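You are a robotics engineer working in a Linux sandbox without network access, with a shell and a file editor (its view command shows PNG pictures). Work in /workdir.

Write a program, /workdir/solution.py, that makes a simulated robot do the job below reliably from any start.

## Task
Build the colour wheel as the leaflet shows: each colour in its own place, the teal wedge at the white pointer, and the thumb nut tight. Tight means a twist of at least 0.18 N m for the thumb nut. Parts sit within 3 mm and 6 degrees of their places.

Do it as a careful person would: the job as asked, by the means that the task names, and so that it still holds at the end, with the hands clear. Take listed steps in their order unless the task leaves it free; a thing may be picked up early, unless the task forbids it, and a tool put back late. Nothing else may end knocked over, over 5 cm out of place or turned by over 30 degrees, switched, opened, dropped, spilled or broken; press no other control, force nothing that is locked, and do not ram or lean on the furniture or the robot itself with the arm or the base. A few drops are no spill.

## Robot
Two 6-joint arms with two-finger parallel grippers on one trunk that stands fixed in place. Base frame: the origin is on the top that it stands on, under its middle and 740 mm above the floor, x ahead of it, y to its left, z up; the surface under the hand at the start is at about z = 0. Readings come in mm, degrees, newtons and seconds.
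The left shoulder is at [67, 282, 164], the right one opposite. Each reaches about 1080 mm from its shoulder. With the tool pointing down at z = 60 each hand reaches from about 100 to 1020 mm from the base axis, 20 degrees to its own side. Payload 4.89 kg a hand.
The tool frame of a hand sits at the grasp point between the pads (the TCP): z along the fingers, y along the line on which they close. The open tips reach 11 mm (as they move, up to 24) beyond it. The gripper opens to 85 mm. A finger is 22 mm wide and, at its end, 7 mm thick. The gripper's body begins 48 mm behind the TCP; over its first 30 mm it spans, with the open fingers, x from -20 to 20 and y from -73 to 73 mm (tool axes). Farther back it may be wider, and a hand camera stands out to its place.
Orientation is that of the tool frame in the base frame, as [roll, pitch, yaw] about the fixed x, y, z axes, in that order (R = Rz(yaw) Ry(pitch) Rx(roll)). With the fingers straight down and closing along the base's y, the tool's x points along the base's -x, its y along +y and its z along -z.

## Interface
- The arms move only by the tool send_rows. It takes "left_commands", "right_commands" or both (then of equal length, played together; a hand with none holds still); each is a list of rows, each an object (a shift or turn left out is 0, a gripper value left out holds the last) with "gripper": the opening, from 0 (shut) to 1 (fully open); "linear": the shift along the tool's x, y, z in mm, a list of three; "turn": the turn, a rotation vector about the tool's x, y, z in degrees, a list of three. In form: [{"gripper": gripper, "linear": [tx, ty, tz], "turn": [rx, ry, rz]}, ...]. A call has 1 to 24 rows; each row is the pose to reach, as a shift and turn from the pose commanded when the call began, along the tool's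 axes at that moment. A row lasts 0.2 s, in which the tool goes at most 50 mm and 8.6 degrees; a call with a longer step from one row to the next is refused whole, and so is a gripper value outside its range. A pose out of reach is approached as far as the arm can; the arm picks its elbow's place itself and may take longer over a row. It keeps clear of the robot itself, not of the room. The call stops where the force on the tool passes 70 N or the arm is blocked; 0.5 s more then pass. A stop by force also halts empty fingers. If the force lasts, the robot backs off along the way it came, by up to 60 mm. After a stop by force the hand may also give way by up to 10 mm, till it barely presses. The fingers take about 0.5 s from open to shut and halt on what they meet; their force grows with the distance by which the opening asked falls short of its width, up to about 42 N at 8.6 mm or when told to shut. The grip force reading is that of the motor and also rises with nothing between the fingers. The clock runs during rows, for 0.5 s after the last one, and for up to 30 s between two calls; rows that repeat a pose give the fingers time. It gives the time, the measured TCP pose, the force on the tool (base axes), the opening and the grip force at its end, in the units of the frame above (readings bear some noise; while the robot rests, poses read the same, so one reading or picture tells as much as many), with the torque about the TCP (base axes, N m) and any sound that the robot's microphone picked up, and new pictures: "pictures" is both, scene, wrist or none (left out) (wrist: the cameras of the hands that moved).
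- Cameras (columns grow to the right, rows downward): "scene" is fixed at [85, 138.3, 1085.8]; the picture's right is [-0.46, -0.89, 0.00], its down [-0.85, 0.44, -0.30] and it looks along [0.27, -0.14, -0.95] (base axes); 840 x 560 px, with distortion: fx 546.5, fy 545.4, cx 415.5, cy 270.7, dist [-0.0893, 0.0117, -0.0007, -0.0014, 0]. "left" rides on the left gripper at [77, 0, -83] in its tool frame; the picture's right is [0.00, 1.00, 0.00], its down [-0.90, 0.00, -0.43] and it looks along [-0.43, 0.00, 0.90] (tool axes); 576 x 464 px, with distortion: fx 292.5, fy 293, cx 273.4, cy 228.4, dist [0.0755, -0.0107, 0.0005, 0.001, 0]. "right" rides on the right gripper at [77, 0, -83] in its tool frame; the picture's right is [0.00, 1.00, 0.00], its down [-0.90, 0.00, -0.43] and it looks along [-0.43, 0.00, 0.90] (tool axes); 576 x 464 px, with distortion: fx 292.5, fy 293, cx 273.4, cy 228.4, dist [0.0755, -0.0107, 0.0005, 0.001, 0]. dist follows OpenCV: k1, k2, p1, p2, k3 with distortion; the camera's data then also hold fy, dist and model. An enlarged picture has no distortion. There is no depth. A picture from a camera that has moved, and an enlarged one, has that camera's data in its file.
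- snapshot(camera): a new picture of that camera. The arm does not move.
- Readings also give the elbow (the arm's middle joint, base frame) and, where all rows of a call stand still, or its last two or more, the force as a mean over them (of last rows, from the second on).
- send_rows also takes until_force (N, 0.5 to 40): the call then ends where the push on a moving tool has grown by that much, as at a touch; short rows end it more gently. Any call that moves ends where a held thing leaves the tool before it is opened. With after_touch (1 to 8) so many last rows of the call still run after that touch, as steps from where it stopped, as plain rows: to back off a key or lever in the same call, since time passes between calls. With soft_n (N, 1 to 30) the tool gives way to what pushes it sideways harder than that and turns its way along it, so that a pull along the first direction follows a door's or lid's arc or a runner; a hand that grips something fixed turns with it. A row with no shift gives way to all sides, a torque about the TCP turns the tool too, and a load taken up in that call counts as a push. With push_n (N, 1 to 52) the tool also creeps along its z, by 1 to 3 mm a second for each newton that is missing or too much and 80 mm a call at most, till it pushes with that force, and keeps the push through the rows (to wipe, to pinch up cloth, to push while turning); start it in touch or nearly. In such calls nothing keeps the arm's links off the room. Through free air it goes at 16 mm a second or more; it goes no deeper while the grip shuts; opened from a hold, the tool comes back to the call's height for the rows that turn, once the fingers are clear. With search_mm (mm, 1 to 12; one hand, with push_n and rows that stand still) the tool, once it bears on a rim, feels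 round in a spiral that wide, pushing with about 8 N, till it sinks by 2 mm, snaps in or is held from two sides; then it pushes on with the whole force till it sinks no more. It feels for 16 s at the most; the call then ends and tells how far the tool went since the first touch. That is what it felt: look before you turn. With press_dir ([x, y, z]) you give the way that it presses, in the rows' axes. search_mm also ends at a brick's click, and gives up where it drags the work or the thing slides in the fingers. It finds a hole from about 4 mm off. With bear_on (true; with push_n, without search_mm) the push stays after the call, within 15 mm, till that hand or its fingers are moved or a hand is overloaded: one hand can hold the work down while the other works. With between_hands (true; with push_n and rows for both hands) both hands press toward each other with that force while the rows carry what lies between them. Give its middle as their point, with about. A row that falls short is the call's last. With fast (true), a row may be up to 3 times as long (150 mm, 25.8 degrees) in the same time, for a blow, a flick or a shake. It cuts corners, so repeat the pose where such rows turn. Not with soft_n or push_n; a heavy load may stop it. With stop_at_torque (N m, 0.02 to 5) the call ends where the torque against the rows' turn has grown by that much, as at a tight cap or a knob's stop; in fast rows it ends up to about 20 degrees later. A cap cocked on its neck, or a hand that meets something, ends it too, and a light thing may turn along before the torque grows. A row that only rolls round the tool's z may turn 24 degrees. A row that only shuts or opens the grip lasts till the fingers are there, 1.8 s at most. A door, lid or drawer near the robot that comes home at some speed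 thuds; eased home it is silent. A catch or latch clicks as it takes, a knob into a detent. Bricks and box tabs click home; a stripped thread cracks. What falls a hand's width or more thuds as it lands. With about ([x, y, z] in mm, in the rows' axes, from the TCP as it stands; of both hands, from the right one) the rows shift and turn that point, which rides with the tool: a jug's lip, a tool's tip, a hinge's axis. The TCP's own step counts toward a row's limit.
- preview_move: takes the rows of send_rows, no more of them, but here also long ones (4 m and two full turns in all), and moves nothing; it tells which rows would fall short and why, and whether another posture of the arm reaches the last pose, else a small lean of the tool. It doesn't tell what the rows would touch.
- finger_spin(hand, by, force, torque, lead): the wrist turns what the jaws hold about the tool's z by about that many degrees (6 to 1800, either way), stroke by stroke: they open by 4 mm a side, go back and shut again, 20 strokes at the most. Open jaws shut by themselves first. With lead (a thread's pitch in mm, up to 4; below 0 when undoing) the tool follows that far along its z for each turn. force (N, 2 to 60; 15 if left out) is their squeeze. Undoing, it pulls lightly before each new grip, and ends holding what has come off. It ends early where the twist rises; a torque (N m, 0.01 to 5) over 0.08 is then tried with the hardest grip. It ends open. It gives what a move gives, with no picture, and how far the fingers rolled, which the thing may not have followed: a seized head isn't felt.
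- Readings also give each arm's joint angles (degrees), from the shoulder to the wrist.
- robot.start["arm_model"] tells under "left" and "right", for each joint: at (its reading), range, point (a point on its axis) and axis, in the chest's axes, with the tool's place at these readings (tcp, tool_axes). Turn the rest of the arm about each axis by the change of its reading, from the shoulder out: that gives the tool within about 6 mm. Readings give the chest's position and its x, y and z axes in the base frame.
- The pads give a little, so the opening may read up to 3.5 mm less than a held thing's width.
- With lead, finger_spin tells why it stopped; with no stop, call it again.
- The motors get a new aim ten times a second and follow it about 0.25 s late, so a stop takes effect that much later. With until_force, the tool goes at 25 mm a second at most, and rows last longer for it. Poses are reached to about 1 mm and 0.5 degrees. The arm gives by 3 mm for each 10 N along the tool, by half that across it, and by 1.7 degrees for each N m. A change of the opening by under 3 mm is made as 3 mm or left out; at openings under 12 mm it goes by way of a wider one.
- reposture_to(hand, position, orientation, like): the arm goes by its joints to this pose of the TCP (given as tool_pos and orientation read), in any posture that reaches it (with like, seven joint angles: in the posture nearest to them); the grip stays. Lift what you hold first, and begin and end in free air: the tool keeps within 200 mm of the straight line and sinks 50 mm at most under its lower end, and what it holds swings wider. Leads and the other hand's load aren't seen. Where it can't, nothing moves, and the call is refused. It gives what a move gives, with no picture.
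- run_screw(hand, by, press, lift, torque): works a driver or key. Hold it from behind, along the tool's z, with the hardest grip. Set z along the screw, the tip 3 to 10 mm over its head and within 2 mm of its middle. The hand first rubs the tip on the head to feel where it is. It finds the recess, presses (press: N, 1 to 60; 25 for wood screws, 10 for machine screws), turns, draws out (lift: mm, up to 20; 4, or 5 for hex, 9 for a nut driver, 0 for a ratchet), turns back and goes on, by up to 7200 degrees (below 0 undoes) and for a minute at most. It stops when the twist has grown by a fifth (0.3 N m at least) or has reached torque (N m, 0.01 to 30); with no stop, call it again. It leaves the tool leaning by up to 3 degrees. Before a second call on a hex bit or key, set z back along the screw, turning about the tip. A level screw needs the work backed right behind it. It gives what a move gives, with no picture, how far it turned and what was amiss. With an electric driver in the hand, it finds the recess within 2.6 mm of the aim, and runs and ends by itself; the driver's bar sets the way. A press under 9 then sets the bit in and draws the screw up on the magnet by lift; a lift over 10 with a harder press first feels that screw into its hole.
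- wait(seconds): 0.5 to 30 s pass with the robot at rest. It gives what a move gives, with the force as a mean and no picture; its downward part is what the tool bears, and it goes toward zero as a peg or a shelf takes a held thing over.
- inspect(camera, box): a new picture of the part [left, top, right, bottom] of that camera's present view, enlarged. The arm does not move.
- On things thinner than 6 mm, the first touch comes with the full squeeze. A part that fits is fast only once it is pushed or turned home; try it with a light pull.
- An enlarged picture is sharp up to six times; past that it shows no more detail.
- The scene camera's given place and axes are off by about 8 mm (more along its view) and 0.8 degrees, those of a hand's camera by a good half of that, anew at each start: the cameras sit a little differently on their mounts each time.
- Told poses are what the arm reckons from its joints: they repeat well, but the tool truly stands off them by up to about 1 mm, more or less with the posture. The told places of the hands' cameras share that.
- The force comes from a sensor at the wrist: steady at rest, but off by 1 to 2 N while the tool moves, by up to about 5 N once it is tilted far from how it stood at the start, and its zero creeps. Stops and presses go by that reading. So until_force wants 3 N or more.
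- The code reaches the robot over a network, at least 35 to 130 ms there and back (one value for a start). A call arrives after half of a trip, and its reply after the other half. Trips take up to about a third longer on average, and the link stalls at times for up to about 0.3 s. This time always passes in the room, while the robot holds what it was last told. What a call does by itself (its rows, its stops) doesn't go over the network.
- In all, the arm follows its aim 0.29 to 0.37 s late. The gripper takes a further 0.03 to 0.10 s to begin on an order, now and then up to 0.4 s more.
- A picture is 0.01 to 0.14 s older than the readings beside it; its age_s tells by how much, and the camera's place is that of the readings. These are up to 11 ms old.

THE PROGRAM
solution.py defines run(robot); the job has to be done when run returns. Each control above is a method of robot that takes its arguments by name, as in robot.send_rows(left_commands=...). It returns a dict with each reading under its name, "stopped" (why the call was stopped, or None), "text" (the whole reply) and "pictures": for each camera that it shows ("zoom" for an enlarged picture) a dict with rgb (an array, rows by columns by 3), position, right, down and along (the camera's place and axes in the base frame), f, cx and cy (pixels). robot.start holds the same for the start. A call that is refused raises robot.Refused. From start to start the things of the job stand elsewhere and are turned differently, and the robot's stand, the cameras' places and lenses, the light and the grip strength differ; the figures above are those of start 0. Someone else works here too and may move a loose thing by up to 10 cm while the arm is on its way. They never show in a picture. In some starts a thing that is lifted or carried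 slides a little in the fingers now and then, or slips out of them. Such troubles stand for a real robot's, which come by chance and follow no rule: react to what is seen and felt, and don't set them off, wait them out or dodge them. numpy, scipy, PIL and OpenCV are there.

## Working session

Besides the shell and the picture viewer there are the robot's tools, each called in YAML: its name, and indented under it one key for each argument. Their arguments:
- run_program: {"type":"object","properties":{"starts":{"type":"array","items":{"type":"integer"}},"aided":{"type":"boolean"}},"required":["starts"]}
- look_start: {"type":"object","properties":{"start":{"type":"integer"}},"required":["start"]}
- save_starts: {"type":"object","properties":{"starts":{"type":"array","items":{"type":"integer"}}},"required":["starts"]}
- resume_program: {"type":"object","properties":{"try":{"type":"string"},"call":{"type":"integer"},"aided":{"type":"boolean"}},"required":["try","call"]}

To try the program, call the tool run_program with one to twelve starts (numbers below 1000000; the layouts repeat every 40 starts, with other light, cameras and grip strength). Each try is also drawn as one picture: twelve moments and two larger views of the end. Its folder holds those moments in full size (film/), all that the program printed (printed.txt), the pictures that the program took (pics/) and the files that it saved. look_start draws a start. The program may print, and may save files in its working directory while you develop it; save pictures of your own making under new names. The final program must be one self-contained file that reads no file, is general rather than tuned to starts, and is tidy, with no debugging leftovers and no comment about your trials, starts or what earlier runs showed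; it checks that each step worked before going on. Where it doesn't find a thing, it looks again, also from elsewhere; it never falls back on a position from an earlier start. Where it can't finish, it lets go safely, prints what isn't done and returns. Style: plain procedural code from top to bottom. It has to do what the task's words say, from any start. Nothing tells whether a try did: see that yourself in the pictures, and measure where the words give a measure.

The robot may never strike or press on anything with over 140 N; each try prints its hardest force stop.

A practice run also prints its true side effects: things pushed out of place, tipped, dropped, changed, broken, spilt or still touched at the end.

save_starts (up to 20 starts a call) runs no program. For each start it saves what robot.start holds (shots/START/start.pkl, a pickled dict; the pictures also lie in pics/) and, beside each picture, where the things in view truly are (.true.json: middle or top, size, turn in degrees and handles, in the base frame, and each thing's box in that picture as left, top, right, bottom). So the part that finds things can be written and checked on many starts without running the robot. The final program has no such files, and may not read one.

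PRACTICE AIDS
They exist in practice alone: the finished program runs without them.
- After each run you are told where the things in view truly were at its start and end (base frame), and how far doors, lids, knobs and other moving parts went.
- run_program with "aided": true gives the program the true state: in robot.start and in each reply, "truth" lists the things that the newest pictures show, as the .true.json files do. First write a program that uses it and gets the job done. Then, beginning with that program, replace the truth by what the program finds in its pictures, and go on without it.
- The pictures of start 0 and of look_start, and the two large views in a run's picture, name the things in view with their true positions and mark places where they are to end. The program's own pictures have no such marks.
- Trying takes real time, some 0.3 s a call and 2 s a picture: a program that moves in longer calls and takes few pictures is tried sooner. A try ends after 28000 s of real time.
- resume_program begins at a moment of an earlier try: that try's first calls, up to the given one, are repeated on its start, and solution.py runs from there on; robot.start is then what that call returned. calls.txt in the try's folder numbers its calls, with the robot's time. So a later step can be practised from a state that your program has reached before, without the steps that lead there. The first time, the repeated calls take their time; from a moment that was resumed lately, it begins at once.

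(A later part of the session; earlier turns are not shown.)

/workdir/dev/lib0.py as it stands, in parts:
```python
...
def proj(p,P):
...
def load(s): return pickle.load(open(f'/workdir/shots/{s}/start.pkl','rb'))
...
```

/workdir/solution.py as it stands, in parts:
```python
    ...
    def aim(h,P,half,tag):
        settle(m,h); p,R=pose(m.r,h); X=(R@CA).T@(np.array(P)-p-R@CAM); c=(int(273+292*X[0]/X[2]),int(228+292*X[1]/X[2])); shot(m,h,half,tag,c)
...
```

View /workdir/start0/pics/000_scene.png

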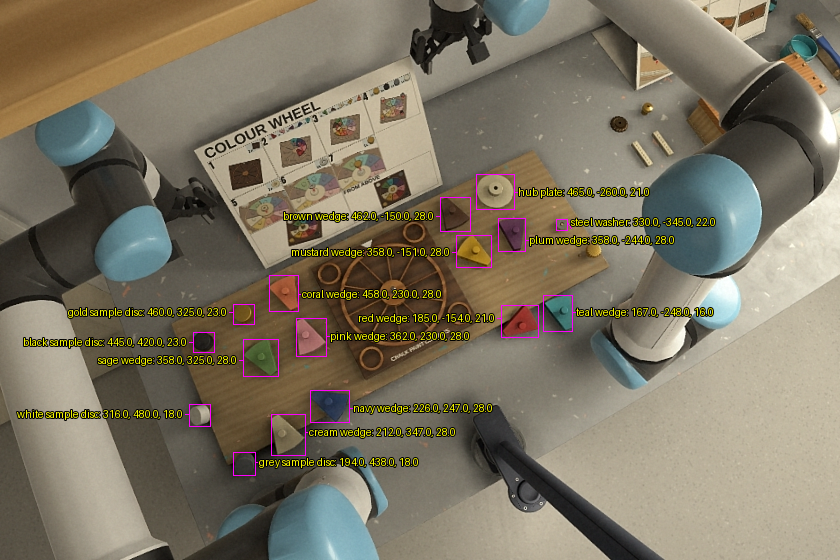

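```bash
cd /workdir; ls shots/0 shots/0/pics; python3 - <<'E'
import json,glob
f=glob.glob('shots/0/pics/*scene*.true.json')[0]
print(json.dumps(json.load(open(f)))[:900])
import pickle
s=pickle.load(open('shots/0/start.pkl','rb'))
print(s.keys())
print({k:(v if k!='rgb' else v.shape) for k,v in s['pictures']['scene'].items()})
E
ls runs/007_start0 runs/008_start2; cat runs/008_start2/calls.txt | head -8
```

```text
shots/0:
pics
start.pkl

shots/0/pics:
000_left.json
000_left.png
000_left.true.json
000_right.json
000_right.png
000_right.true.json
000_scene.json
000_scene.png
000_scene.true.json
{"time_s": 0.0, "things": [{"name": "teal wedge", "centre": [167.0, -248.0, 16.0], "size": [57.0, 69.0, 31.0], "yaw": -100.0, "tilt": 0, "foot_top_z": [0.0, 31.0], "box": [543, 295, 572, 331]}, {"name": "navy wedge", "centre": [226.0, 247.0, 28.0], "size": [57.0, 69.0, 31.0], "yaw": 128.0, "tilt": 0, "foot_top_z": [12.0, 43.0], "box": [310, 390, 349, 422]}, {"name": "plum wedge", "centre": [358.0, -244.0, 28.0], "size": [57.0, 69.0, 31.0], "yaw": -110.0, "tilt": 0, "foot_top_z": [12.0, 43.0], "box": [498, 218, 525, 251]}, {"name": "pink wedge", "centre": [362.0, 230.0, 28.0], "size": [57.0, 69.0, 31.0], "yaw": 90.0, "tilt": 0, "foot_top_z": [12.0, 43.0], "box": [296, 318, 326, 356]}, {"name": "red wedge", "centre": [185.0, -154.0, 21.0], "size": [57.0, 69.0, 31.0], "yaw": -174.0, "tilt": 25, "foot_top_z": [-9.0, 51.0], "box": [501, 305, 538, 337]}, {"name": "coral wedge", "centre": [458.
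dict_keys(['stopped', 'text', 't', 'left_tool_pos', 'left_orientation', 'left_force', 'left_wrist_torque', 'left_grip_width', 'left_gripper_force', 'left_joint angles', 'left_elbow', 'right_tool_pos', 'right_orientation', 'right_force', 'right_wrist_torque', 'right_grip_width', 'right_gripper_force', 'right_joint angles', 'right_elbow', 'chest position', 'chest axes', 'pictures', 'arm_model'])
{'position': array([  85. ,  138.3, 1085.8]), 'right': array([-0.4626, -0.8866,  0.    ]), 'down': array([-0.8453,  0.4411, -0.3015]), 'along': array([ 0.2673, -0.1395, -0.9535]), 'f': 546.5, 'cx': 415.5, 'cy': 270.7, 'fy': 545.4, 'dist': array([-0.0893,  0.0117, -0.0007, -0.0014,  0.    ]), 'model': 'radial', 'age_s': 0.1, 'rgb': (560, 840, 3)}
runs/007_start0:
calls.txt
film
film.png
pics
prev.pkl
printed.txt
solution.py

runs/008_start2:
calls.txt
film
film.png
pics
printed.txt
shots.pkl
solution.py
1 2.1 s send_rows
2 4.2 s send_rows
3 7.4 s send_rows
4 10.3 s send_rows
5 11.2 s send_rows
6 12.3 s wait
7 12.3 s inspect
8 13.3 s send_rows
```

```bash
cd /workdir; cat > dev/tr.py <<'E'
import json,glob
def truth(s):
    D={}
    for f in glob.glob(f'/workdir/shots/{s}/pics/*.true.json'):
        for t in json.load(open(f))['things']: D[t['name']]=t
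    return D
if __name__=='__main__':
    for s in range(40):
        D=truth(s); 
        b=[t for n,t in D.items() if 'base' in n or 'wheel' in n]
        o=[]
        for n,t in D.items():
            c=t['centre']
            k=n.split()[0][:3]+('D' if 'disc' in n else '')
            o.append(f"{k}{c[0]:.0f},{c[1]:.0f}"+(f"t{t['tilt']:.0f}" if t.get('tilt') else '')+('_' if t['foot_top_z'][0]==0 and not t.get('tilt') else ''))
        print(s,' '.join(o))
E
python3 dev/tr.py
```

```text
0 tea167,-248_ nav226,247 plu358,-244 pin362,230 red185,-154t25 cor458,230 mus358,-151 cre212,347 bro462,-150 sag358,325 whiD316,480t35 greD194,438t31 blaD445,420 golD460,325 hub465,-260 ste330,-345
1 tea222,-265 nav169,197_ plu358,-244 pin362,230 red181,-148t13 cor458,230 mus358,-151 cre165,307_ bro462,-150 sag272,331 whiD355,420 greD290,460 blaD445,420 golD460,325 hub465,-260 ste330,-345
2 tea183,-261_ nav258,229 plu358,-244 pin362,230 red258,-150 cor458,230 mus358,-151 cre233,343 bro462,-150 sag358,325 whiD355,420 blaD445,420 golD460,325 hub465,-260 ste330,-345 thu148,-342t180
3 tea164,-267_ nav258,179 plu358,-294 pin362,180 red257,-233 cor484,171 mus358,-201 cre243,278 bro462,-200 sag358,275 whiD208,375 greD265,370 blaD445,370 golD460,275 hub465,-310 ste330,-395
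4 tea232,-281 nav175,222t15 plu358,-244 pin362,230 red215,-170 cor482,255 mus358,-151 cre164,355_ bro462,-150 sag358,325 whiD323,479t39 greD208,454 blaD445,420 golD460,325 hub465,-260 ste330,-345
5 tea227,-313 nav194,226t24 plu358,-244 pin362,230 red240,-154 cor458,230 mus358,-151 cre246,349 bro462,-150 sag358,325 whiD355,420 greD214,483t28 blaD445,420 golD460,325 hub465,-260 ste330,-345
6 tea185,-311 nav208,179 plu308,-294 pin312,180 red208,-200 cor408,180 mus308,-201 cre208,276 bro412,-200 sag308,275 whiD305,370 greD236,399 blaD395,370 golD410,275 hub415,-310 ste280,-395
7 tea232,-287 nav170,229t19 plu358,-244 pin362,230 red258,-150 cor458,230 mus358,-151 cre187,337t24 bro478,-147 sag358,325 whiD316,483t28 greD180,429t90 blaD445,420 golD460,325 hub465,-260 ste330,-345
8 tea191,-245t14 nav157,224_ plu358,-244 pin362,230 red258,-150 cor458,230 mus358,-151 cre191,376t25 bro459,-140 sag358,325 whiD240,484t27 greD311,424 blaD445,420 golD460,325 hub465,-260 ste330,-345
9 tea161,-338_ nav155,127_ plu358,-294 pin362,180 red257,-212 cor458,180 mus358,-201 cre181,319_ bro462,-200 sag358,275 whiD195,391t37 greD270,342 blaD315,431t33 golD460,275 hub465,-310 ste330,-395
10 tea167,-120t16 plu358,-44 pin362,430 red166,33_ cor458,430 mus358,49 cre171,557t11 bro462,50 sag358,525 whiD355,620 greD219,657 blaD445,620 golD460,525 hub465,-60 ste330,-145 thu246,-217_
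11 tea173,-249t11 nav258,229 plu358,-244 pin362,230 red247,-144 cor458,230 mus358,-151 cre234,339 bro462,-150 sag358,325 whiD355,420 greD233,452 blaD445,420 golD460,325 hub465,-260 ste330,-345
12 tea225,-317 nav166,197_ plu358,-244 pin362,230 red185,-187t15 cor458,230 mus323,-136 cre197,344t21 bro462,-150 sag358,325 whiD355,420 greD248,457 blaD445,420 golD460,325 hub465,-260 ste330,-345
13 tea134,100t14 nav144,585t15 plu308,106 pin312,580 red165,208 cor398,579 mus308,199 cre155,723 bro421,210 sag308,675 whiD305,770 greD238,814 blaD142,827t26 golD410,675 hub415,90 ste280,5
14 tea164,-297_ nav218,229 plu358,-244 pin362,230 red159,-168_ cor458,230 mus358,-151 cre192,345t14 bro462,-150 sag358,325 whiD320,397 greD227,429 blaD445,420 golD460,325 hub465,-260 ste330,-345
15 tea155,-264_ nav243,195 plu358,-294 pin362,180 red258,-200 cor458,180 mus358,-201 cre230,287 bro462,-200 sag358,275 whiD316,431t32 greD207,429t37 blaD445,370 golD460,275 hub465,-310 ste330,-395
16 tea163,-298_ nav153,276_ plu358,-244 pin362,230 cor458,230 mus358,-151 cre258,326 bro462,-150 sag358,325 whiD316,435 greD254,434 blaD445,420 golD460,325 hub465,-260 ste330,-345 thu275,-358
17 tea186,-280t22 nav167,169_ plu358,-244 pin362,230 red184,-164t14 cor458,230 mus358,-151 cre172,329_ bro454,-142 sag358,325 whiD304,483t29 greD231,406 blaD289,421 golD460,325 hub465,-260 ste330,-345
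18 tea183,-72t17 plu358,-44 pin362,430 red258,50 cor458,430 mus358,49 bro462,50 sag358,525 whiD322,662 greD263,646 blaD445,620 golD460,525 hub465,-60 ste330,-145 thu207,-151 col631,240_
19 tea178,-250t12 nav169,236_ plu358,-244 pin362,230 red186,-157t25 cor458,230 mus347,-148 cre195,343t20 bro462,-150 sag358,325 whiD195,463t34 greD299,404 blaD445,420 golD312,482t30 hub465,-260 ste330,-345
20 tea178,-256t11 nav172,156t11 plu358,-244 pin362,230 red258,-150 cor458,230 mus358,-151 cre258,326 bro462,-150 sag358,325 whiD182,407t90 greD277,402 blaD445,420 golD460,325 hub465,-260 ste330,-345
21 nav170,254_ plu358,-244 pin362,230 red258,-150 cor478,226 mus358,-151 cre258,326 bro462,-150 sag358,325 whiD294,479t38 greD275,413 blaD445,420 golD460,325 hub465,-260 ste330,-345 col631,40_
22 tea179,-293t13 nav195,194t18 plu358,-294 pin362,180 red258,-200 cor458,180 mus358,-201 cre233,286 bro462,-200 sag358,275 whiD355,370 greD244,384 blaD445,370 golD304,435t26 hub465,-310 ste330,-395
23 tea168,-289t15 nav186,177t14 plu358,-294 pin362,180 red258,-200 cor458,180 mus358,-201 cre185,291t14 bro462,-200 sag358,275 whiD355,370 greD238,379 blaD302,434t27 golD460,275 hub465,-310 ste330,-395
24 tea187,-356t15 nav170,166_ plu358,-294 pin362,180 red236,-242 cor458,180 mus358,-201 cre186,271t14 bro462,-200 sag358,275 whiD298,434t28 greD214,369 blaD445,370 golD460,275 hub465,-310 ste330,-395
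25 tea173,-314_ nav168,232_ plu358,-244 pin362,230 red216,-146 cor450,222 mus358,-151 cre170,338t17 bro462,-150 sag358,325 whiD355,420 greD214,423 blaD445,420 golD460,325 hub465,-260 ste330,-345
26 tea226,-273 nav169,238_ plu358,-244 pin362,230 red163,-158_ cor458,230 mus358,-151 cre211,336 bro462,-150 sag358,325 whiD355,420 greD259,438 blaD445,420 golD460,325 hub465,-260 ste330,-345
27 tea264,-160 plu358,-144 pin362,330 red172,-98t11 cor458,330 mus358,-51 cre217,446 bro462,-50 sag358,425 whiD355,520 greD198,582t28 blaD301,531 golD460,425 hub465,-160 ste330,-245 thu170,-263_
28 tea246,-290 nav258,229 plu358,-244 pin368,225 red166,-182_ cor458,230 mus358,-151 cre214,365 bro462,-150 sag358,325 whiD318,443 greD210,455 blaD445,420 golD460,325 hub465,-260 ste330,-345
29 nav175,132_ plu358,-294 pin362,180 red258,-200 cor457,180 mus358,-201 cre258,276 bro463,-200 sag357,275 whiD264,433t28 greD265,370 blaD194,360t32 golD460,275 hub465,-310 ste330,-395 col630,0_
30 tea166,-236t16 nav222,222 plu358,-244 pin362,230 red258,-150 cor458,230 mus358,-151 cre213,314 bro462,-150 sag358,325 whiD355,420 greD264,467 blaD445,420 golD460,325 hub465,-260 ste330,-345
31 tea216,-279 plu358,-244 pin362,230 red192,-160t15 cor458,230 mus358,-151 cre224,327 bro462,-150 sag358,325 whiD325,418 greD279,484t27 blaD445,420 hub465,-260 ste330,-345 thu210,-363 col628,25_
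32 tea176,-277t20 nav258,229 plu358,-244 pin362,230 red229,-163 cor458,230 mus358,-151 cre164,322_ bro462,-150 sag358,325 whiD233,484t27 greD307,479t37 blaD445,420 golD460,325 hub465,-260 ste330,-345
33 tea230,-290 nav213,225 plu358,-244 pin362,230 cor458,230 mus358,-151 cre198,347t22 bro462,-150 sag358,325 whiD310,481t33 greD226,424 blaD445,420 golD460,325 hub465,-260 ste330,-345 thu280,-410_
34 tea206,-256 nav208,179 plu308,-294 pin312,180 red117,-205_ cor408,180 mus308,-201 cre110,288_ bro412,-200 sag308,275 whiD305,370 greD238,417 blaD395,370 golD249,358 hub415,-310 ste280,-395
35 tea258,-45 nav258,429 plu358,-44 pin362,430 red170,-17_ cor458,430 mus358,49 cre157,563_ bro462,50 sag358,525 whiD275,616 greD191,658t27 blaD445,620 golD460,525 hub465,-60 ste330,-145
36 tea196,-268t22 nav258,229 plu358,-244 pin362,230 red208,-155 cor458,230 mus358,-151 cre197,372t19 bro462,-150 sag358,325 whiD199,485t25 greD266,465 blaD445,420 golD460,325 hub465,-260 ste330,-345
37 tea167,-310t16 nav159,251_ plu358,-244 pin362,230 red258,-150 cor458,230 mus358,-151 cre258,326 bro462,-150 sag358,325 whiD267,453 greD209,464 blaD445,420 golD460,325 hub465,-260 ste330,-345
38 tea166,-261t16 nav258,229 plu358,-244 pin362,230 red225,-156 cor478,248 mus382,-146 cre273,325 bro462,-150 sag358,325 whiD250,462 greD181,412t90 blaD445,420 golD312,403 hub465,-260 ste330,-345
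39 tea155,-304_ nav270,266 plu358,-244 pin362,230 red158,-193_ cor457,230 mus358,-151 cre165,336_ bro463,-150 sag357,325 whiD245,484t27 greD214,413 blaD445,420 golD318,445 hub465,-260 ste330,-345
```

```bash
cd /workdir; python3 - <<'E'
import pickle,cv2,numpy as np
p=pickle.load(open('dev/par2.pkl','rb')); print({k:round(float(v),2) for k,v in p.items() if k[0]!='v'})
S=pickle.load(open('runs/006_start0/shots.pkl','rb')); print([(i,v['tag']) for i,v in enumerate(S)])
sel=[v for v in S if v['tag']=='washer'][:3]+[v for v in S if v['tag']=='fingers'][:2]+[v for v in S if v['tag']=='base'][:1]
ims=[cv2.resize(v['rgb'],(432,346),interpolation=cv2.INTER_AREA) for v in sel]
while len(ims)<6: ims.append(ims[0]*0)
cv2.imwrite('dev/a.png',np.vstack([np.hstack(ims[:3]),np.hstack(ims[3:6])])[...,::-1])
E
cat runs/007_start0/solution.py | head -40
```

```text
{'bx': 355.73, 'by': 40.15, 'bz': 0.0, 'ba': 0.0, 'bb': 0.0, 'bc': -0.05, 'floor': 36.82, 'Ro': 104.94, 'Ri': 98.41, 'Rh': 26.03, 'rimz': 43.53, 'hubz': 49.55, 'sw': 2.51, 'spz': 43.28, 'D': 95.91, 'do': 22.53, 'di': 18.19, 'dz': 43.55, 'lx': 4.27, 'ly': -0.66, 'lz': -0.04, 'la': -0.11, 'lb': 0.11, 'lc': 0.43, 'rx': 3.67, 'ry': -1.16, 'rz': 4.9, 'ra': -0.11, 'rb': -0.17, 'rc': 0.35, 'p0': 105.67, 'p1': 121.0, 'pw': 12.13, 'w0': -37.0, 'w1': 31.94, 'wa': -60.48, 'wt': 18.03, 'wR': 97.0, 'wh': 13.78, 'wb': 1.07, 'wb0': 0.8, 'kr': 7.47, 'ky': 0.0, 'kh': 30.97, 'kb': 2.09, 'hR': 40.0, 'hh': 4.69, 'hb': 1.0, 'hb0': -0.22, 'hr': 14.95, 'hH': 18.0, 'hb2': 1.0, 'hi': 4.5, 'sR': 12.0, 'si': 4.49, 'cR': 18.0, 'ch': 22.0, 'cb': 2.45, 'cb0': 0.39, 'baseX': 355.61, 'baseY': 40.12, 'baseZ': 0.0, 'baseC': -0.05, 'wedgeX': 361.11, 'wedgeY': -149.62, 'wedgeZ': 12.0, 'wedgeC': 24.94, 'wedge2X': 360.78, 'wedge2Y': 229.93, 'wedge2Z': 12.0, 'wedge2C':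 179.96, 'hubX': 466.22, 'hubY': -259.59, 'hubZ': 12.0, 'hubC': 0.0, 'washerX': 331.3, 'washerY': -344.51, 'washerZ': 20.0, 'washerC': 0.0, 'discX': 460.97, 'discY': 325.13, 'discZ': 12.0, 'discC': 0.0}
[(0, 'base'), (1, 'base'), (2, 'base'), (3, 'base'), (4, 'base'), (5, 'base'), (6, 'base'), (7, 'wedge'), (8, 'wedge'), (9, 'wedge'), (10, 'hub'), (11, 'hub'), (12, 'hub'), (13, 'washer'), (14, 'washer'), (15, 'washer'), (16, 'base'), (17, 'base'), (18, 'base'), (19, 'base'), (20, 'base'), (21, 'base'), (22, 'base'), (23, 'disc'), (24, 'disc'), (25, 'disc'), (26, 'wedge2'), (27, 'wedge2'), (28, 'wedge2'), (29, 'grip_side'), (30, 'grip_front'), (31, 'fingers'), (32, 'grip_front'), (33, 'fingers'), (34, 'grip_front'), (35, 'fingers'), (36, 'grip_front'), (37, 'fingers'), (38, 'grip_front'), (39, 'fingers'), (40, 'grip_back'), (41, 'shelf')]
import sys,os,time
sys.path.insert(0,'/workdir/dev')
from mo import *
import kin0
def TT(p,R): T=np.eye(4);T[:3,:3]=R;T[:3,3]=p;return T
def run(robot):
    m=M(robot); t=time.time()
    seed=int(abs(robot.start['left_tool_pos'][0])*10); rng=np.random.default_rng(seed)
    m.go('left',[400,450,320],down(0))
    m.go('right',[430,-350,320],down(0))
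    r=robot.inspect(camera='right',box=[0,0,576,464])
    mode=os.path.basename(os.getcwd()).split('start')[1]
    out=[]
    if mode=='0':
        m.go('right',[400,-100,320],down(0)); r=robot.snapshot(camera='right'); print([x for x in r['truth'] if 'wedge' not in x['name'] and 'disc' not in x['name']])
        m.go('right',[430,-350,320],down(0))
    h='right' if mode in('0','2','4') else 'left'; s=kin0.SIDE[h]; o='left' if h=='right' else 'right'
    if mode in('4','5'): m.go(o,[250,-s*750,350],down(-s*60))
    m.go(h,[430,s*300,250],down(0),grip=0.4 if mode in('2','5') else 1); settle(m,h)
    p0,R0=pose(m.r,h)
    while len(out)<350:
        if mode in('0','1','2'):
            a=rng.uniform(-100,100); d=np.array([np.cos(np.radians(a)),np.sin(np.radians(a)),0]); tg=np.array([60,420*s,0])+d*60+[0,0,rng.choice([45,45,45,150,250])]; st=tg+d*350
        elif mode=='3':
            a=rng.uniform(-70,70); d=np.array([np.cos(np.radians(a)),np.sin(np.radians(a)),0]); tg=np.array([0,0,rng.choice([45,45,45,150,250])]); st=tg+d*350
        else:
            a=rng.uniform(0,80)*s; d=np.array([np.cos(np.radians(a)),np.sin(np.radians(a)),0]); tg=np.array([60,-420*s,0])+d*60+[0,0,rng.choice([45,45,45,150,250])]; st=tg+d*400
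        tl=rng.choice([0,0,15,30,45]); ax=rng.uniform(0,2*np.pi)
        R=Rot.from_rotvec(np.radians(tl)*np.array([np.cos(ax),np.sin(ax),0])).as_matrix()@down(rng.uniform(-120,120))
        q,ok=kin0.ik(h,TT(st,R)[None])
        if not ok[0] or abs(q[0,5])>150: continue
        w=list(Rot.from_matrix(R0.T@R).as_rotvec(degrees=True))
        rr=robot.preview_move(**{h+'_commands':[dict(linear=list(R0.T@(x-p0)),turn=w) for x in(st,tg)]})
        out.append((h,st,tg,R,rr['text']))
    pickle.dump((out,{k:v for k,v in m.r.items() if k!='pictures'}),open('prev.pkl','wb'))
    print(time.time()-t)
```

View /workdir/dev/a.png

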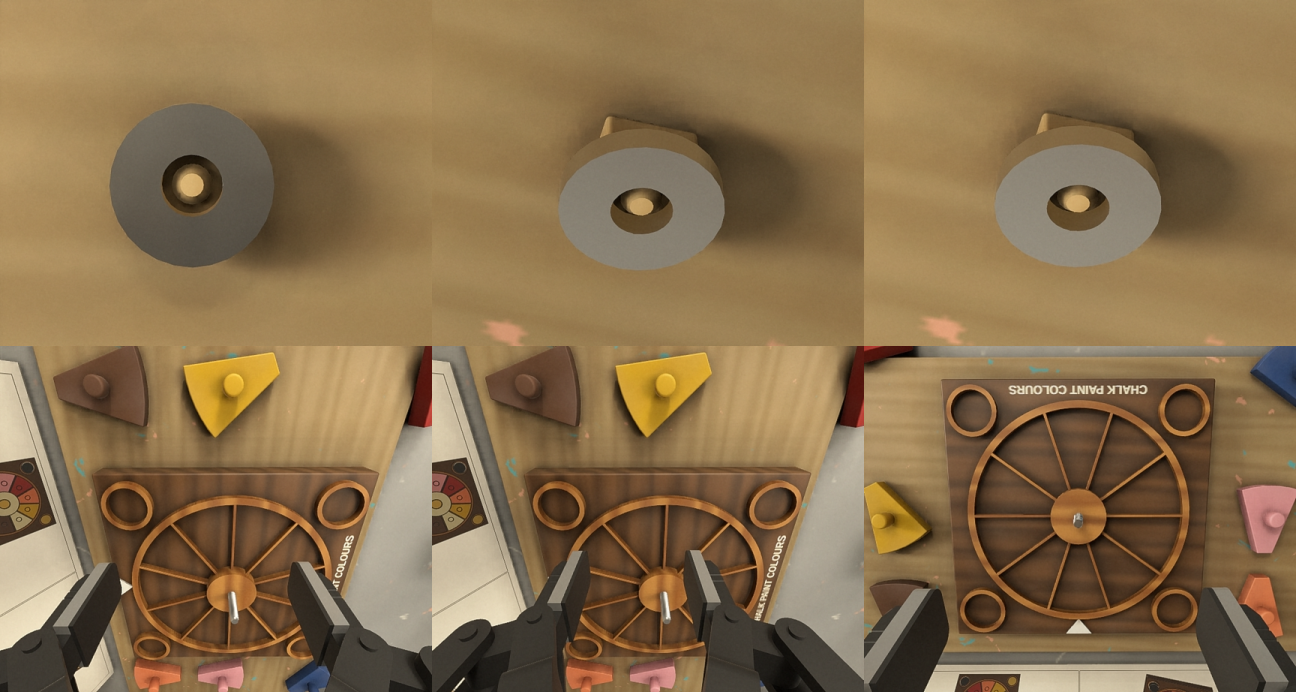

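```bash
mkdir -p /workdir/dev/src && cd /workdir/dev/src && cat > a_kit.py <<'E'
"""Builds the colour wheel: ten wedges, four discs, the hub plate, the washer and the thumb nut.

Every thing is found by fitting the edges of its known shape to a picture. Lengths are in mm and
angles in degrees; a pose is a 4x4 matrix, in the robot's base frame unless said otherwise.
"""
from types import SimpleNamespace as Record

import cv2
import numpy as np
from numpy.linalg import inv, norm
from scipy.optimize import least_squares, linear_sum_assignment
from scipy.spatial.transform import Rotation

S = Record()  # the robot, and all that has been learnt about the room in this run
X, Y, Z = np.eye(3)


# ---------------------------------------------------------------- geometry

def pose(shift=(0, 0, 0), turn=(0, 0, 0)):
    """The pose, or poses, with this shift and this rotation vector."""
    shift, turn = np.broadcast_arrays(np.asarray(shift, float), np.asarray(turn, float))
    result = np.tile(np.eye(4), shift.shape[:-1] + (1, 1))
    matrices = Rotation.from_rotvec(np.radians(turn.reshape(-1, 3))).as_matrix()
    result[..., :3, :3] = matrices.reshape(shift.shape + (3,))
    result[..., :3, 3] = shift
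    return result


def turns(axis, angles):
    return pose(turn=np.multiply.outer(angles, axis))


def turn_of(poses):
    return np.degrees(Rotation.from_matrix(poses[..., :3, :3]).as_rotvec())


def tilt_of(poses):
    return np.degrees(np.arccos(np.clip(poses[..., 2, 2], -1, 1)))


def apply(poses, points):
    return points @ np.swapaxes(poses[..., :3, :3], -1, -2) + poses[..., None, :3, 3]


def dot(a, b):
    return np.einsum("...i,...i", a, b)


def unit(vectors):
    return vectors / np.maximum(norm(vectors, axis=-1, keepdims=True), 1e-9)


def spoke(angles):
    """Level unit vectors at these angles from the x axis."""
    angles = np.radians(angles)
    return np.multiply.outer(np.cos(angles), X) + np.multiply.outer(np.sin(angles), Y)


def segment_distance(points, a, b):
    along = np.clip(dot(points - a, b - a) / dot(b - a, b - a), 0, 1)
    return norm(points - a - along[..., None] * (b - a), axis=-1)


# ---------------------------------------------------------------- the kit's shapes

def edge_rows(points, wall, cap, rounding=0.0, crease=1.0):
    """Edge samples: point, the normals of its two faces, rounding, and its weight as a crease."""
    ones = np.ones((len(points), 1))
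    return np.hstack([points, wall * ones, cap * ones, rounding * ones, crease * ones])


def prism(corners, low, high, round_top=0.0, round_foot=0.0, crease=0.3):
    """A convex upright prism: its bounding planes, its edge samples and its corners."""
    following = np.roll(corners, -1, axis=0)
    middles, walls = (corners + following) / 2, unit(np.cross(following - corners, Z))
    planes = np.vstack([np.c_[walls, dot(walls, middles)], [0, 0, 1, high], [0, 0, -1, -low]])
    edges = [edge_rows(middles + high * Z, walls, Z, round_top, crease)]
    if round_foot is not None:
        edges.append(edge_rows(middles + low * Z, walls, -Z, round_foot, crease))
    before = np.roll(walls, 1, axis=0)
    bent = dot(before, walls) < 0.9999
    for height in np.arange(low + 2, high - round_top - 1, 2.5):
        edges.append(edge_rows(corners[bent] + height * Z, walls[bent], before[bent], crease=0))
    return Record(planes=planes, edges=np.vstack(edges),
                  corners=np.vstack([corners + low * Z, corners + high * Z]))


def cylinder(radius, low, high, *rest):
    count = int(np.clip(2.5 * radius, 20, 60))
    corners = radius / np.cos(np.pi / count) * spoke(np.arange(count) * 360 / count)
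    return prism(corners, low, high, *rest)


def block(x0, x1, y0, y1, low, high):
    return prism(np.array([[x0, y0, 0], [x1, y0, 0], [x1, y1, 0], [x0, y1, 0]], float), low, high)


def ring(radius, height, angles, outward=1, cap=Z, centre=(0, 0, 0)):
    """Edge samples of a flat face's round border: its outline, or a hole with outward -1."""
    return edge_rows(centre + radius * spoke(angles) + height * Z, outward * spoke(angles), cap)


def shape(prisms, *more_edges, **facts):
    corners = np.vstack([piece.corners for piece in prisms])
    middle = (corners.min(0) + corners.max(0)) / 2
    return Record(solids=[piece.planes for piece in prisms], corners=corners, middle=middle,
                  radius=norm(corners - middle, axis=1).max(),
                  edges=np.vstack([piece.edges for piece in prisms] + list(more_edges)), **facts)


def wedge_outline():
    """Seen from above: the knob is at the origin and the wide end lies along x."""
    arc = 97.0 * spoke(np.linspace(-17.15, 17.15, 13)) - 65.0 * X
    left, right = np.array([-37.0, 7.63, 0]), np.array([-37.0, -7.63, 0])
    return np.vstack([arc[:-1], np.linspace(arc[-1], left, 15)[:-1],
                      np.linspace(left, right, 5)[:-1], np.linspace(right, arc[0], 15)[:-1]])


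def wheel_shape():
    """The wheel's base, with the origin on the table under the stud and x toward the pointer."""
    result = shape([block(-124, 124, -124, 124, 12, 43.5), cylinder(26, 43, 50), cylinder(4, 50, 84)])
    edges = [ring(104.95, 43.5, np.arange(0, 360, 3)), ring(26, 49.6, np.arange(0, 360, 10)),
             ring(98.4, 43.5, np.add.outer(36 * np.arange(10), np.linspace(-12, 12, 7)).ravel(), -1)]
    for angle in 18 + 36 * np.arange(10):
        for side in spoke([angle - 90, angle + 90]):
            points = np.outer(np.linspace(38, 90, 7), spoke(angle)) + 1.25 * side + 43.3 * Z
            edges.append(edge_rows(points, side, Z))
    for x, y in DISC_SEATS.values():
        edges.append(ring(22.53, 43.5, np.arange(0, 360, 12), centre=(x, y, 0)))
        edges.append(ring(18.2, 43.5, np.arange(0, 360, 15), -1, centre=(x, y, 0)))
    result.edges = np.vstack(edges)
    return result


# The leaflet: the wedges go clockwise from the pointer, the discs into the corner rings.
WEDGE_ORDER = ["teal", "navy", "plum", "pink", "red", "coral", "mustard", "cream", "brown", "sage"]
DISC_SEATS = {"white": (96, 96), "grey": (96, -96), "black": (-96, -96), "gold": (-96, 96)}
STEPS = ([(name, "wedge", turns(Z, -36 * k) @ pose((66, 0, 36))) for k, name in enumerate(WEDGE_ORDER)]
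         + [(name, "disc", pose((x, y, 36))) for name, (x, y) in DISC_SEATS.items()]
         + [("hub plate", "hub", pose(50 * Z)), ("washer", "washer", pose(68 * Z)),
            ("thumb nut", "nut", pose(84 * Z))])

# A grip is (the end of the part that the hand comes from, width, how deep the pads may go).
HOLE = np.arange(0, 360, 20)
SHAPES = {
    "wedge": shape([prism(wedge_outline(), 0, 14, 1.1, 0.8), cylinder(7.5, 14, 31, 2.1, None)],
                   grips=[(1, 15, 16.5)]),
    "disc": shape([cylinder(18, 0, 22, 2.4, 0.4)], grips=[(1, 36, 10), (-1, 36, 13)]),
    "hub": shape([cylinder(40, 0, 4.7, 1.0), cylinder(15, 4.7, 18, 1.0, None)], ring(4.5, 18, HOLE, -1),
                 grips=[(1, 30, 7)]),
    "washer": shape([cylinder(12, 0, 4, 0, 0, 1)], ring(4.5, 4, HOLE, -1),
                    grips=[(1, 24, -1.5), (1, 24, 0.9)]),
    "nut": shape([cylinder(15, 17.5, 27, 1.0, 1.0), cylinder(8.3, 0, 17.5, 0, 0.5)],
                 ring(3.6, 0, HOLE, -1, -Z), grips=[(1, 30, 16), (-1, 16.6, 15.5)]),
    "wheel": wheel_shape(),
}
BOARD_TOP = 12.0
BOARD = block(-150, 160, -425, 425, 0, BOARD_TOP).planes  # in the wheel's frame


def depth_outside(planes, points):
    """About how far the points lie outside a convex solid; below zero inside it."""
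    return (points @ planes[:, :3].T - planes[:, 3]).max(-1)


def middle_of(thing):
    return apply(thing.pose, SHAPES[thing.kind].middle)[0]
E
cat > b_arm.py <<'E'


# ---------------------------------------------------------------- the arms and what they may hit
# A posture is (swing of the arm, reach, height of the TCP, pitch, splay and roll of the wrist).

SIDE = {"left": 1.0, "right": -1.0}
OTHER = {"left": "right", "right": "left"}
LINK_RADII = np.array([60, 60, 50, 55, 38, 40, 40, 40, 85])
DOWN = turns(Y, 180)


def postures_of(hand, tools):
    """The postures that put the tool at these poses."""
    side, x, z = SIDE[hand], tools[..., :3, 0], tools[..., :3, 2]
    tcp = tools[..., :3, 3] - (60, 420 * side, 0)
    wrist = tcp - 242 * z
    offset = np.arcsin(np.minimum(134 / norm(wrist[..., :2], axis=-1), 1))
    swing = np.degrees(np.arctan2(wrist[..., 1], wrist[..., 0]) + side * offset)
    out, inward = spoke(swing), spoke(swing - 90 * side)
    pitch = np.arctan2(-dot(z, out), -z[..., 2])
    back = np.sin(pitch)[..., None] * Z - np.cos(pitch)[..., None] * out
    angles = np.degrees([pitch, np.arccos(np.clip(dot(z, inward), -1, 1)),
                         np.arctan2(dot(x, np.cross(z, back)), dot(x, back))])
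    return np.stack([swing, dot(tcp, out), tcp[..., 2], *angles], -1)


def arm_at(hand, postures):
    """For each posture: the tool's pose, both ends of each link, and whether the joints allow it."""
    side, swing = SIDE[hand], postures[:, 0]
    pitch, splay, roll = np.radians(postures[:, 3:].T)[..., None]
    out, inward = spoke(swing), spoke(swing - 90 * side)
    back = np.sin(pitch) * Z - np.cos(pitch) * out
    z = np.cos(splay) * inward - np.sin(splay) * (np.sin(pitch) * out + np.cos(pitch) * Z)
    x = np.cos(roll) * back + np.sin(roll) * np.cross(z, back)
    foot = np.array([60, 420 * side, 164]) + 0 * out
    tcp = foot + postures[:, 1:2] * out + (134 + 242 * np.cos(splay)) * inward + (postures[:, 2:3] - 164) * Z
    tools = pose(tcp)
    tools[:, :3, :3] = np.stack([x, np.cross(z, x), z], -1)
    wrist3 = tcp - 242 * z
    wrist2 = wrist3 + 100 * back
    ahead, above = dot(wrist2 - foot, out), wrist2[:, 2] - 164
    bend = np.arccos(np.clip((ahead ** 2 + above ** 2 - 425 ** 2 - 392 ** 2) / (2 * 425 * 392), -1, 1))
    lift = np.arctan2(ahead, above) - np.arctan2(392 * np.sin(bend), 425 + 392 * np.cos(bend))
    elbow = foot + 425 * (np.sin(lift)[:, None] * out + np.cos(lift)[:, None] * Z)
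    links = np.array([(foot - 164 * Z, foot + 20 * Z), (foot + 38 * inward, foot + 158 * inward),
                      (foot + 138 * inward, elbow + 138 * inward), (elbow + 27 * inward, elbow + 147 * inward),
                      (elbow + 7 * inward, wrist2 - 127 * inward), (wrist2 - 147 * inward, wrist2),
                      (wrist2 + 20 * back, wrist3), (wrist3 - 20 * z, tcp - 95 * z), (tcp - 95 * z, tcp)])
    joints = np.c_[swing, np.degrees(np.c_[lift, bend, lift + bend - pitch[:, 0]]), postures[:, 4:],
                   dot(wrist3 - foot, out)]
    allowed = (joints > (-166, -88, 22, -58, 25, -170, 70)) & (joints < (166, 105, 159, 265, 155, 170, 1000))
    return tools, links, allowed.all(1)


def tip_of(opening):
    """How far the fingertips reach beyond the TCP at this opening."""
    return 24.3 - 57 + np.sqrt(57 ** 2 - (opening / 2 - 5.2) ** 2)


def hand_balls(opening):
    """The gripper and its camera as balls (x, y, z, radius) in the tool's frame."""
    half, tip = opening / 2, tip_of(opening)
    finger = [(x, half + y, tip, 0) for x in (-11, -5.5, 0, 5.5, 11) for y in (0, 7)]
    finger += [(x, half + 4, tip - z, 4) for x in (-7, 7) for z in (6, 13, 20, 28)]
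    finger += [(0, half + 9, tip - 38, 14), (0, half + 20, tip - 52, 14), (0, 38 + half / 2, -45, 18),
               (0, 56, -72, 20), (0, 16, -72, 27)]
    finger = np.array(finger)
    return np.vstack([finger, finger * (1, -1, 1, 1), (83, 0, -93, 24), (55, 0, -105, 22), (-40, 0, -96, 26)])


def room_gap(points):
    """Distance to table, board, leaflet and wall, the shelf above, and the things beside the board."""
    if S.wheel is None:
        return points[..., 2] - 200
    local = apply(inv(S.wheel.pose), points)
    x, y, z = np.moveaxis(local, -1, 0)
    beside = np.maximum(z - 260, (z + 2 * (500 + np.minimum(y, 60 - y))) / 2.24)
    return np.min([z, depth_outside(BOARD, local), 355 - x, 0.587 * z - 0.81 * (x - 165),
                   745 - z - 0.6 * np.maximum(x - 150, 0), beside], axis=0)


def gaps(hand, postures, opening, load=None, ignore=None, other=None):
    """For each posture: the least gap to the robot itself and the least gap to all else.

    load holds the points of a carried part in the tool's frame; other is the other arm's posture.
    """
    tools, links, allowed = arm_at(hand, postures)
    balls = hand_balls(opening)
    if load is not None:
        balls = np.vstack([balls, np.c_[load, np.zeros(len(load))]])
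    share = np.linspace(0, 1, 7)[:, None]
    points = np.hstack([a[:, None] + share * (b - a)[:, None] for a, b in links[2:8]]
                       + [apply(tools, balls[:, :3])])
    radii = np.r_[np.repeat(LINK_RADII[2:8], 7), balls[:, 3]]

    def gap_to(a, b, radius, first=0):
        return (segment_distance(points[:, first:], a, b) - radii[first:]).min(1) - radius

    other_links = arm_at(OTHER[hand], (posture(OTHER[hand]) if other is None else other)[None])[1]
    own = [gap_to(*links[k][:, :, None], LINK_RADII[k], first) for k, first in ((0, 21), (1, 21), (2, 21), (4, 42))]
    own += [gap_to(*link, radius + 8) for link, radius in zip(other_links, LINK_RADII)]
    own += [gap_to(0 * Z, 60 * Z, 45), gap_to(95 * Z - 100 * X, 95 * Z + 50 * X, 22),
            gap_to(83 * Z, 1090 * Z - 245 * X, 25)]
    rest = room_gap(points) - radii
    for thing in S.things:
        if thing is not ignore:
            near = norm(points - middle_of(thing), axis=-1) - radii < SHAPES[thing.kind].radius + 20
            local = apply(inv(thing.pose), points[near])
            outside = np.min([depth_outside(planes, local) for planes in SHAPES[thing.kind].solids], axis=0)
            rest[near] = np.minimum(rest[near], outside - np.broadcast_to(radii, near.shape)[near])
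    return np.where(allowed, np.min(own, axis=0), -100), rest.min(1)


def parks(hand):
    """Postures that keep an arm out of the way; the last is swung back the farthest."""
    return np.array([[SIDE[hand] * swing, reach, 330, 0, 90, 0] for swing, reach in ((35, 340), (85, 340), (158, 420))])


def effort(hand, postures, opening, before, least=0.6, ignore=None):
    """How unhandy each posture is, coming from before; infinite where something is in the way."""
    own, rest = gaps(hand, postures, opening, ignore=ignore, other=parks(OTHER[hand])[-1])
    way = (np.abs(postures - before) * (0.05, 0.01, 0.01, 0.03, 0.03, 0.03)).sum(-1)
    cost = way + np.maximum(45 - own, 0) ** 2 / 25 + np.maximum(postures[:, 1] - 650, 0) / 10
    return np.where((own > 14) & (rest > least), cost + 3 * np.maximum(2 - rest, 0), np.inf)


# ---------------------------------------------------------------- moving

def tool(hand):
    """The tool's pose as last read."""
    turn = Rotation.from_euler("xyz", S.now[hand + "_orientation"], degrees=True).as_rotvec()
    return pose(S.now[hand + "_tool_pos"], np.degrees(turn))


def posture(hand):
    return postures_of(hand, S.aim[hand])


def width(hand):
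    return float(S.now[hand + "_grip_width"])


def settle(hand):
    S.now = S.robot.wait(seconds=0.5)
    S.aim[hand] = tool(hand)


def rows_for(hand, path):
    return [{"linear": step[:3, 3].tolist(), "turn": turn_of(step).tolist()} for step in inv(S.aim[hand]) @ path]


def send(hand, path, opening=None, **options):
    """Moves the tool through these poses, one row each. Tells whether it got to the last."""
    for first in range(0, len(path), 21):
        piece = path[first:first + 21]
        rows = rows_for(hand, piece)
        if opening is not None:
            rows[0]["gripper"] = float(np.clip(opening / 85, 0, 1))
        S.now = S.robot.send_rows(**{hand + "_commands": rows}, **options)
        S.aim[hand] = piece[-1]
        miss = inv(piece[-1]) @ tool(hand)
        if S.now["stopped"] or norm(miss[:3, 3]) > 6 or norm(turn_of(miss)) > 4:
            settle(hand)
            return False
    return True


def line(start, goal, step):
    """Poses along the straight way from start to goal, at most step apart."""
    way = inv(start) @ goal
    count = int(max(norm(way[:3, 3]) / step, norm(turn_of(way)) / 7.5)) + 1
    share = np.arange(1, count + 1)[:, None] / count
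    return start @ pose(share * way[:3, 3], share * turn_of(way))


def straight(hand, goal, step=30, opening=None, **options):
    return send(hand, line(S.aim[hand], goal, step), opening, **options)


def set_fingers(hand, opening):
    send(hand, np.array([S.aim[hand]] * 2), opening)


def sweep(hand, start, goal, step):
    """Postures from start to goal, so close together that the tool moves about step between them."""
    tools = arm_at(hand, np.linspace(start, goal, 21))[0]
    steps = inv(tools[:-1]) @ tools[1:]
    longest = max(norm(steps[:, :3, 3], axis=1).max(), 5.5 * norm(turn_of(steps), axis=1).max())
    return np.linspace(start, goal, int(20 * longest / step) + 2)


def find_route(hand, goal, opening, load, other):
    """Postures to pass on a free way to goal: directly, over the top, or by some detour."""
    start, dice = posture(hand), np.random.default_rng(0)
    thing, points = load or (None, None)
    own, rest = gaps(hand, np.array([start, goal]), opening, points, thing, other)
    need_own, need_rest = min(own[0] - 2, own[1] - 2, 30), min(rest.min() - 1, 10)
    routes = [[start, goal]]
    for rise in (20, 45, 90, 160, 260):
        top = min(start[2], goal[2]) + rise
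        routes.append([start, *(np.r_[end[:2], max(end[2], top), end[3:]] for end in (start, goal)), goal])
    for _ in range(40):
        shift = dice.normal(size=6) * (25, 70, 0, 10, 10, 30) + (0, 50, dice.uniform(0, 150), 0, 0, 0)
        routes.append([start, (start + goal) / 2 + shift, goal])
        routes.append([start, start + shift, goal + shift, goal])
    for route in routes:
        legs = [(a, b) for a, b in zip(route, route[1:]) if norm(a - b) > 1e-6]
        own, rest = gaps(hand, np.vstack([goal] + [sweep(hand, *leg, 14) for leg in legs]), opening, points, thing, other)
        if own.min() > max(need_own, -20) and rest.min() > need_rest:
            return legs
    return None


def travel(hand, goal, opening=None, load=None, other=None):
    """Takes the arm to a posture through free air. load is (a carried thing, its points in the tool's frame)."""
    legs = find_route(hand, goal, max(width(hand), opening or 0), load, other)
    if legs is None:
        return False
    return all(send(hand, arm_at(hand, sweep(hand, *leg, 42))[0][1:], opening) for leg in legs)


def make_way(hand, postures):
    """Parks the other arm, if need be, so that this one can pass through the postures."""
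    other, stops = OTHER[hand], [posture(hand), *postures]
    way = np.vstack([sweep(hand, a, b, 60) for a, b in zip(stops, stops[1:])])
    free = gaps(hand, way, 85, other=parks(other)[-1])[0]
    for k, park in enumerate([posture(other), *parks(other)]):
        if (gaps(hand, way, 85, other=park)[0] >= np.minimum(free, 70)).all():
            return k == 0 or travel(other, park)
    return False
E
cd /workdir; cat > dev/build.py <<'E'
import glob,sys
src=''.join(open(f).read() for f in sorted(glob.glob('/workdir/dev/src/*.py')))
open('/workdir/dev/cw.py','w').write(src)
E
python3 dev/build.py; cd dev; python3 - <<'E'
import cw,pickle,time,numpy as np
from cw import *
for s in (0,13,6,10):
    S.now=pickle.load(open(f'../shots/{s}/start.pkl','rb')); S.aim={h:tool(h) for h in SIDE}; S.wheel=None; S.things=[]
    for h in SIDE:
        u=posture(h); T,l,ok=arm_at(h,u[None]); t=time.time()
        print(h,u.round(1),np.abs(T[0]-tool(h)).max().round(3),ok,gaps(h,u[None],85),len(find_route(h,parks(h)[-1],85,None,None)),round(time.time()-t,2))
print({k:len(v.edges) for k,v in SHAPES.items()})
import scipy; print(np.__version__,scipy.__version__,cv2.__version__)
E
```

```text
left [  2.8 457.9 323.7  -0.   90.    2.8] 0.0 [ True] (array([130.42891195]), array([-86.])) 1 0.02
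right [  6.  593.2 282.5   0.   90.    6. ] 0.0 [ True] (array([136.07227755]), array([-86.])) 1 0.02
left [ 88.5 505.5 308.    0.   90.   88.5] 0.0 [ True] (array([121.58349834]), array([-86.])) 1 0.02
right [ 43.  566.2 302.3   0.   90.   43. ] 0.0 [ True] (array([142.3077621]), array([-86.])) 1 0.02
left [ -5.9 463.6 318.5  -0.   90.   -5.9] 0.0 [ True] (array([135.99932821]), array([-86.])) 1 0.02
right [2.900e+00 5.106e+02 3.193e+02 1.000e-01 9.000e+01 2.900e+00] 0.0 [ True] (array([134.04440509]), array([-86.])) 1 0.02
left [ 72.7 545.2 320.5   0.   90.1  72.8] 0.0 [ True] (array([111.52674419]), array([-86.])) 1 0.01
right [ 39.9 538.5 349.3   0.   90.   39.9] 0.0 [ True] (array([142.17169633]), array([-86.])) 1 0.02
{'wedge': 268, 'disc': 405, 'hub': 383, 'washer': 108, 'nut': 363, 'wheel': 582}
2.3.5 1.16.1 4.12.0
```

```bash
cd /workdir; python3 - <<'E'
import re
f='dev/src/b_arm.py'; s=open(f).read()
s=s.replace("""    rest = room_gap(points) - radii
""","""    points, radii = points[:, 7:], radii[7:]  # the upper arm never comes near the room
    rest = room_gap(points) - radii
""")
open(f,'w').write(s)
E
python3 dev/build.py
cat > solution.py <<'E'
import sys,os,time,pickle
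sys.path.insert(0,'/workdir/dev')
from cw import *
def run(robot):
    S.robot=robot; S.now=robot.start; S.aim={h:tool(h) for h in SIDE}; S.wheel=None; S.things=[]
    for h in SIDE:
        u=posture(h); u[1:3]=400,330
        ok=travel(h,u) and travel(h,parks(h)[-1])
        if not ok: print(h,'fail',S.now['text'])
    out=[]
    def shot(box,tag):
        r=robot.inspect(camera='scene',box=[int(b) for b in box]); p=r['pictures']['zoom']; p['tag']=tag; p['truth']=r.get('truth'); out.append(p); return p
    p=shot([0,0,840,560],'full'); sc=robot.start['pictures']['scene']
    hub=[t for t in p['truth'] if 'hub' in t['name']][0]['centre']; B=np.array([hub[0]-110,hub[1]+300,0])
    from lib0 import proj
    def around(P,half,tag):
        c=proj(sc,B+P); c=np.clip(c,(half,half/1.5),(840-half,560-half/1.5)); shot([c[0]-half,c[1]-half/1.5,c[0]+half,c[1]+half/1.5],tag)
    around([0,0,40],140,'base'); around([-40,-290,20],180,'right'); around([-40,300,20],180,'left'); around([270,0,130],170,'leaflet')
    pickle.dump((B,out),open('shots.pkl','wb'))
E
```

```text
(no output)
```

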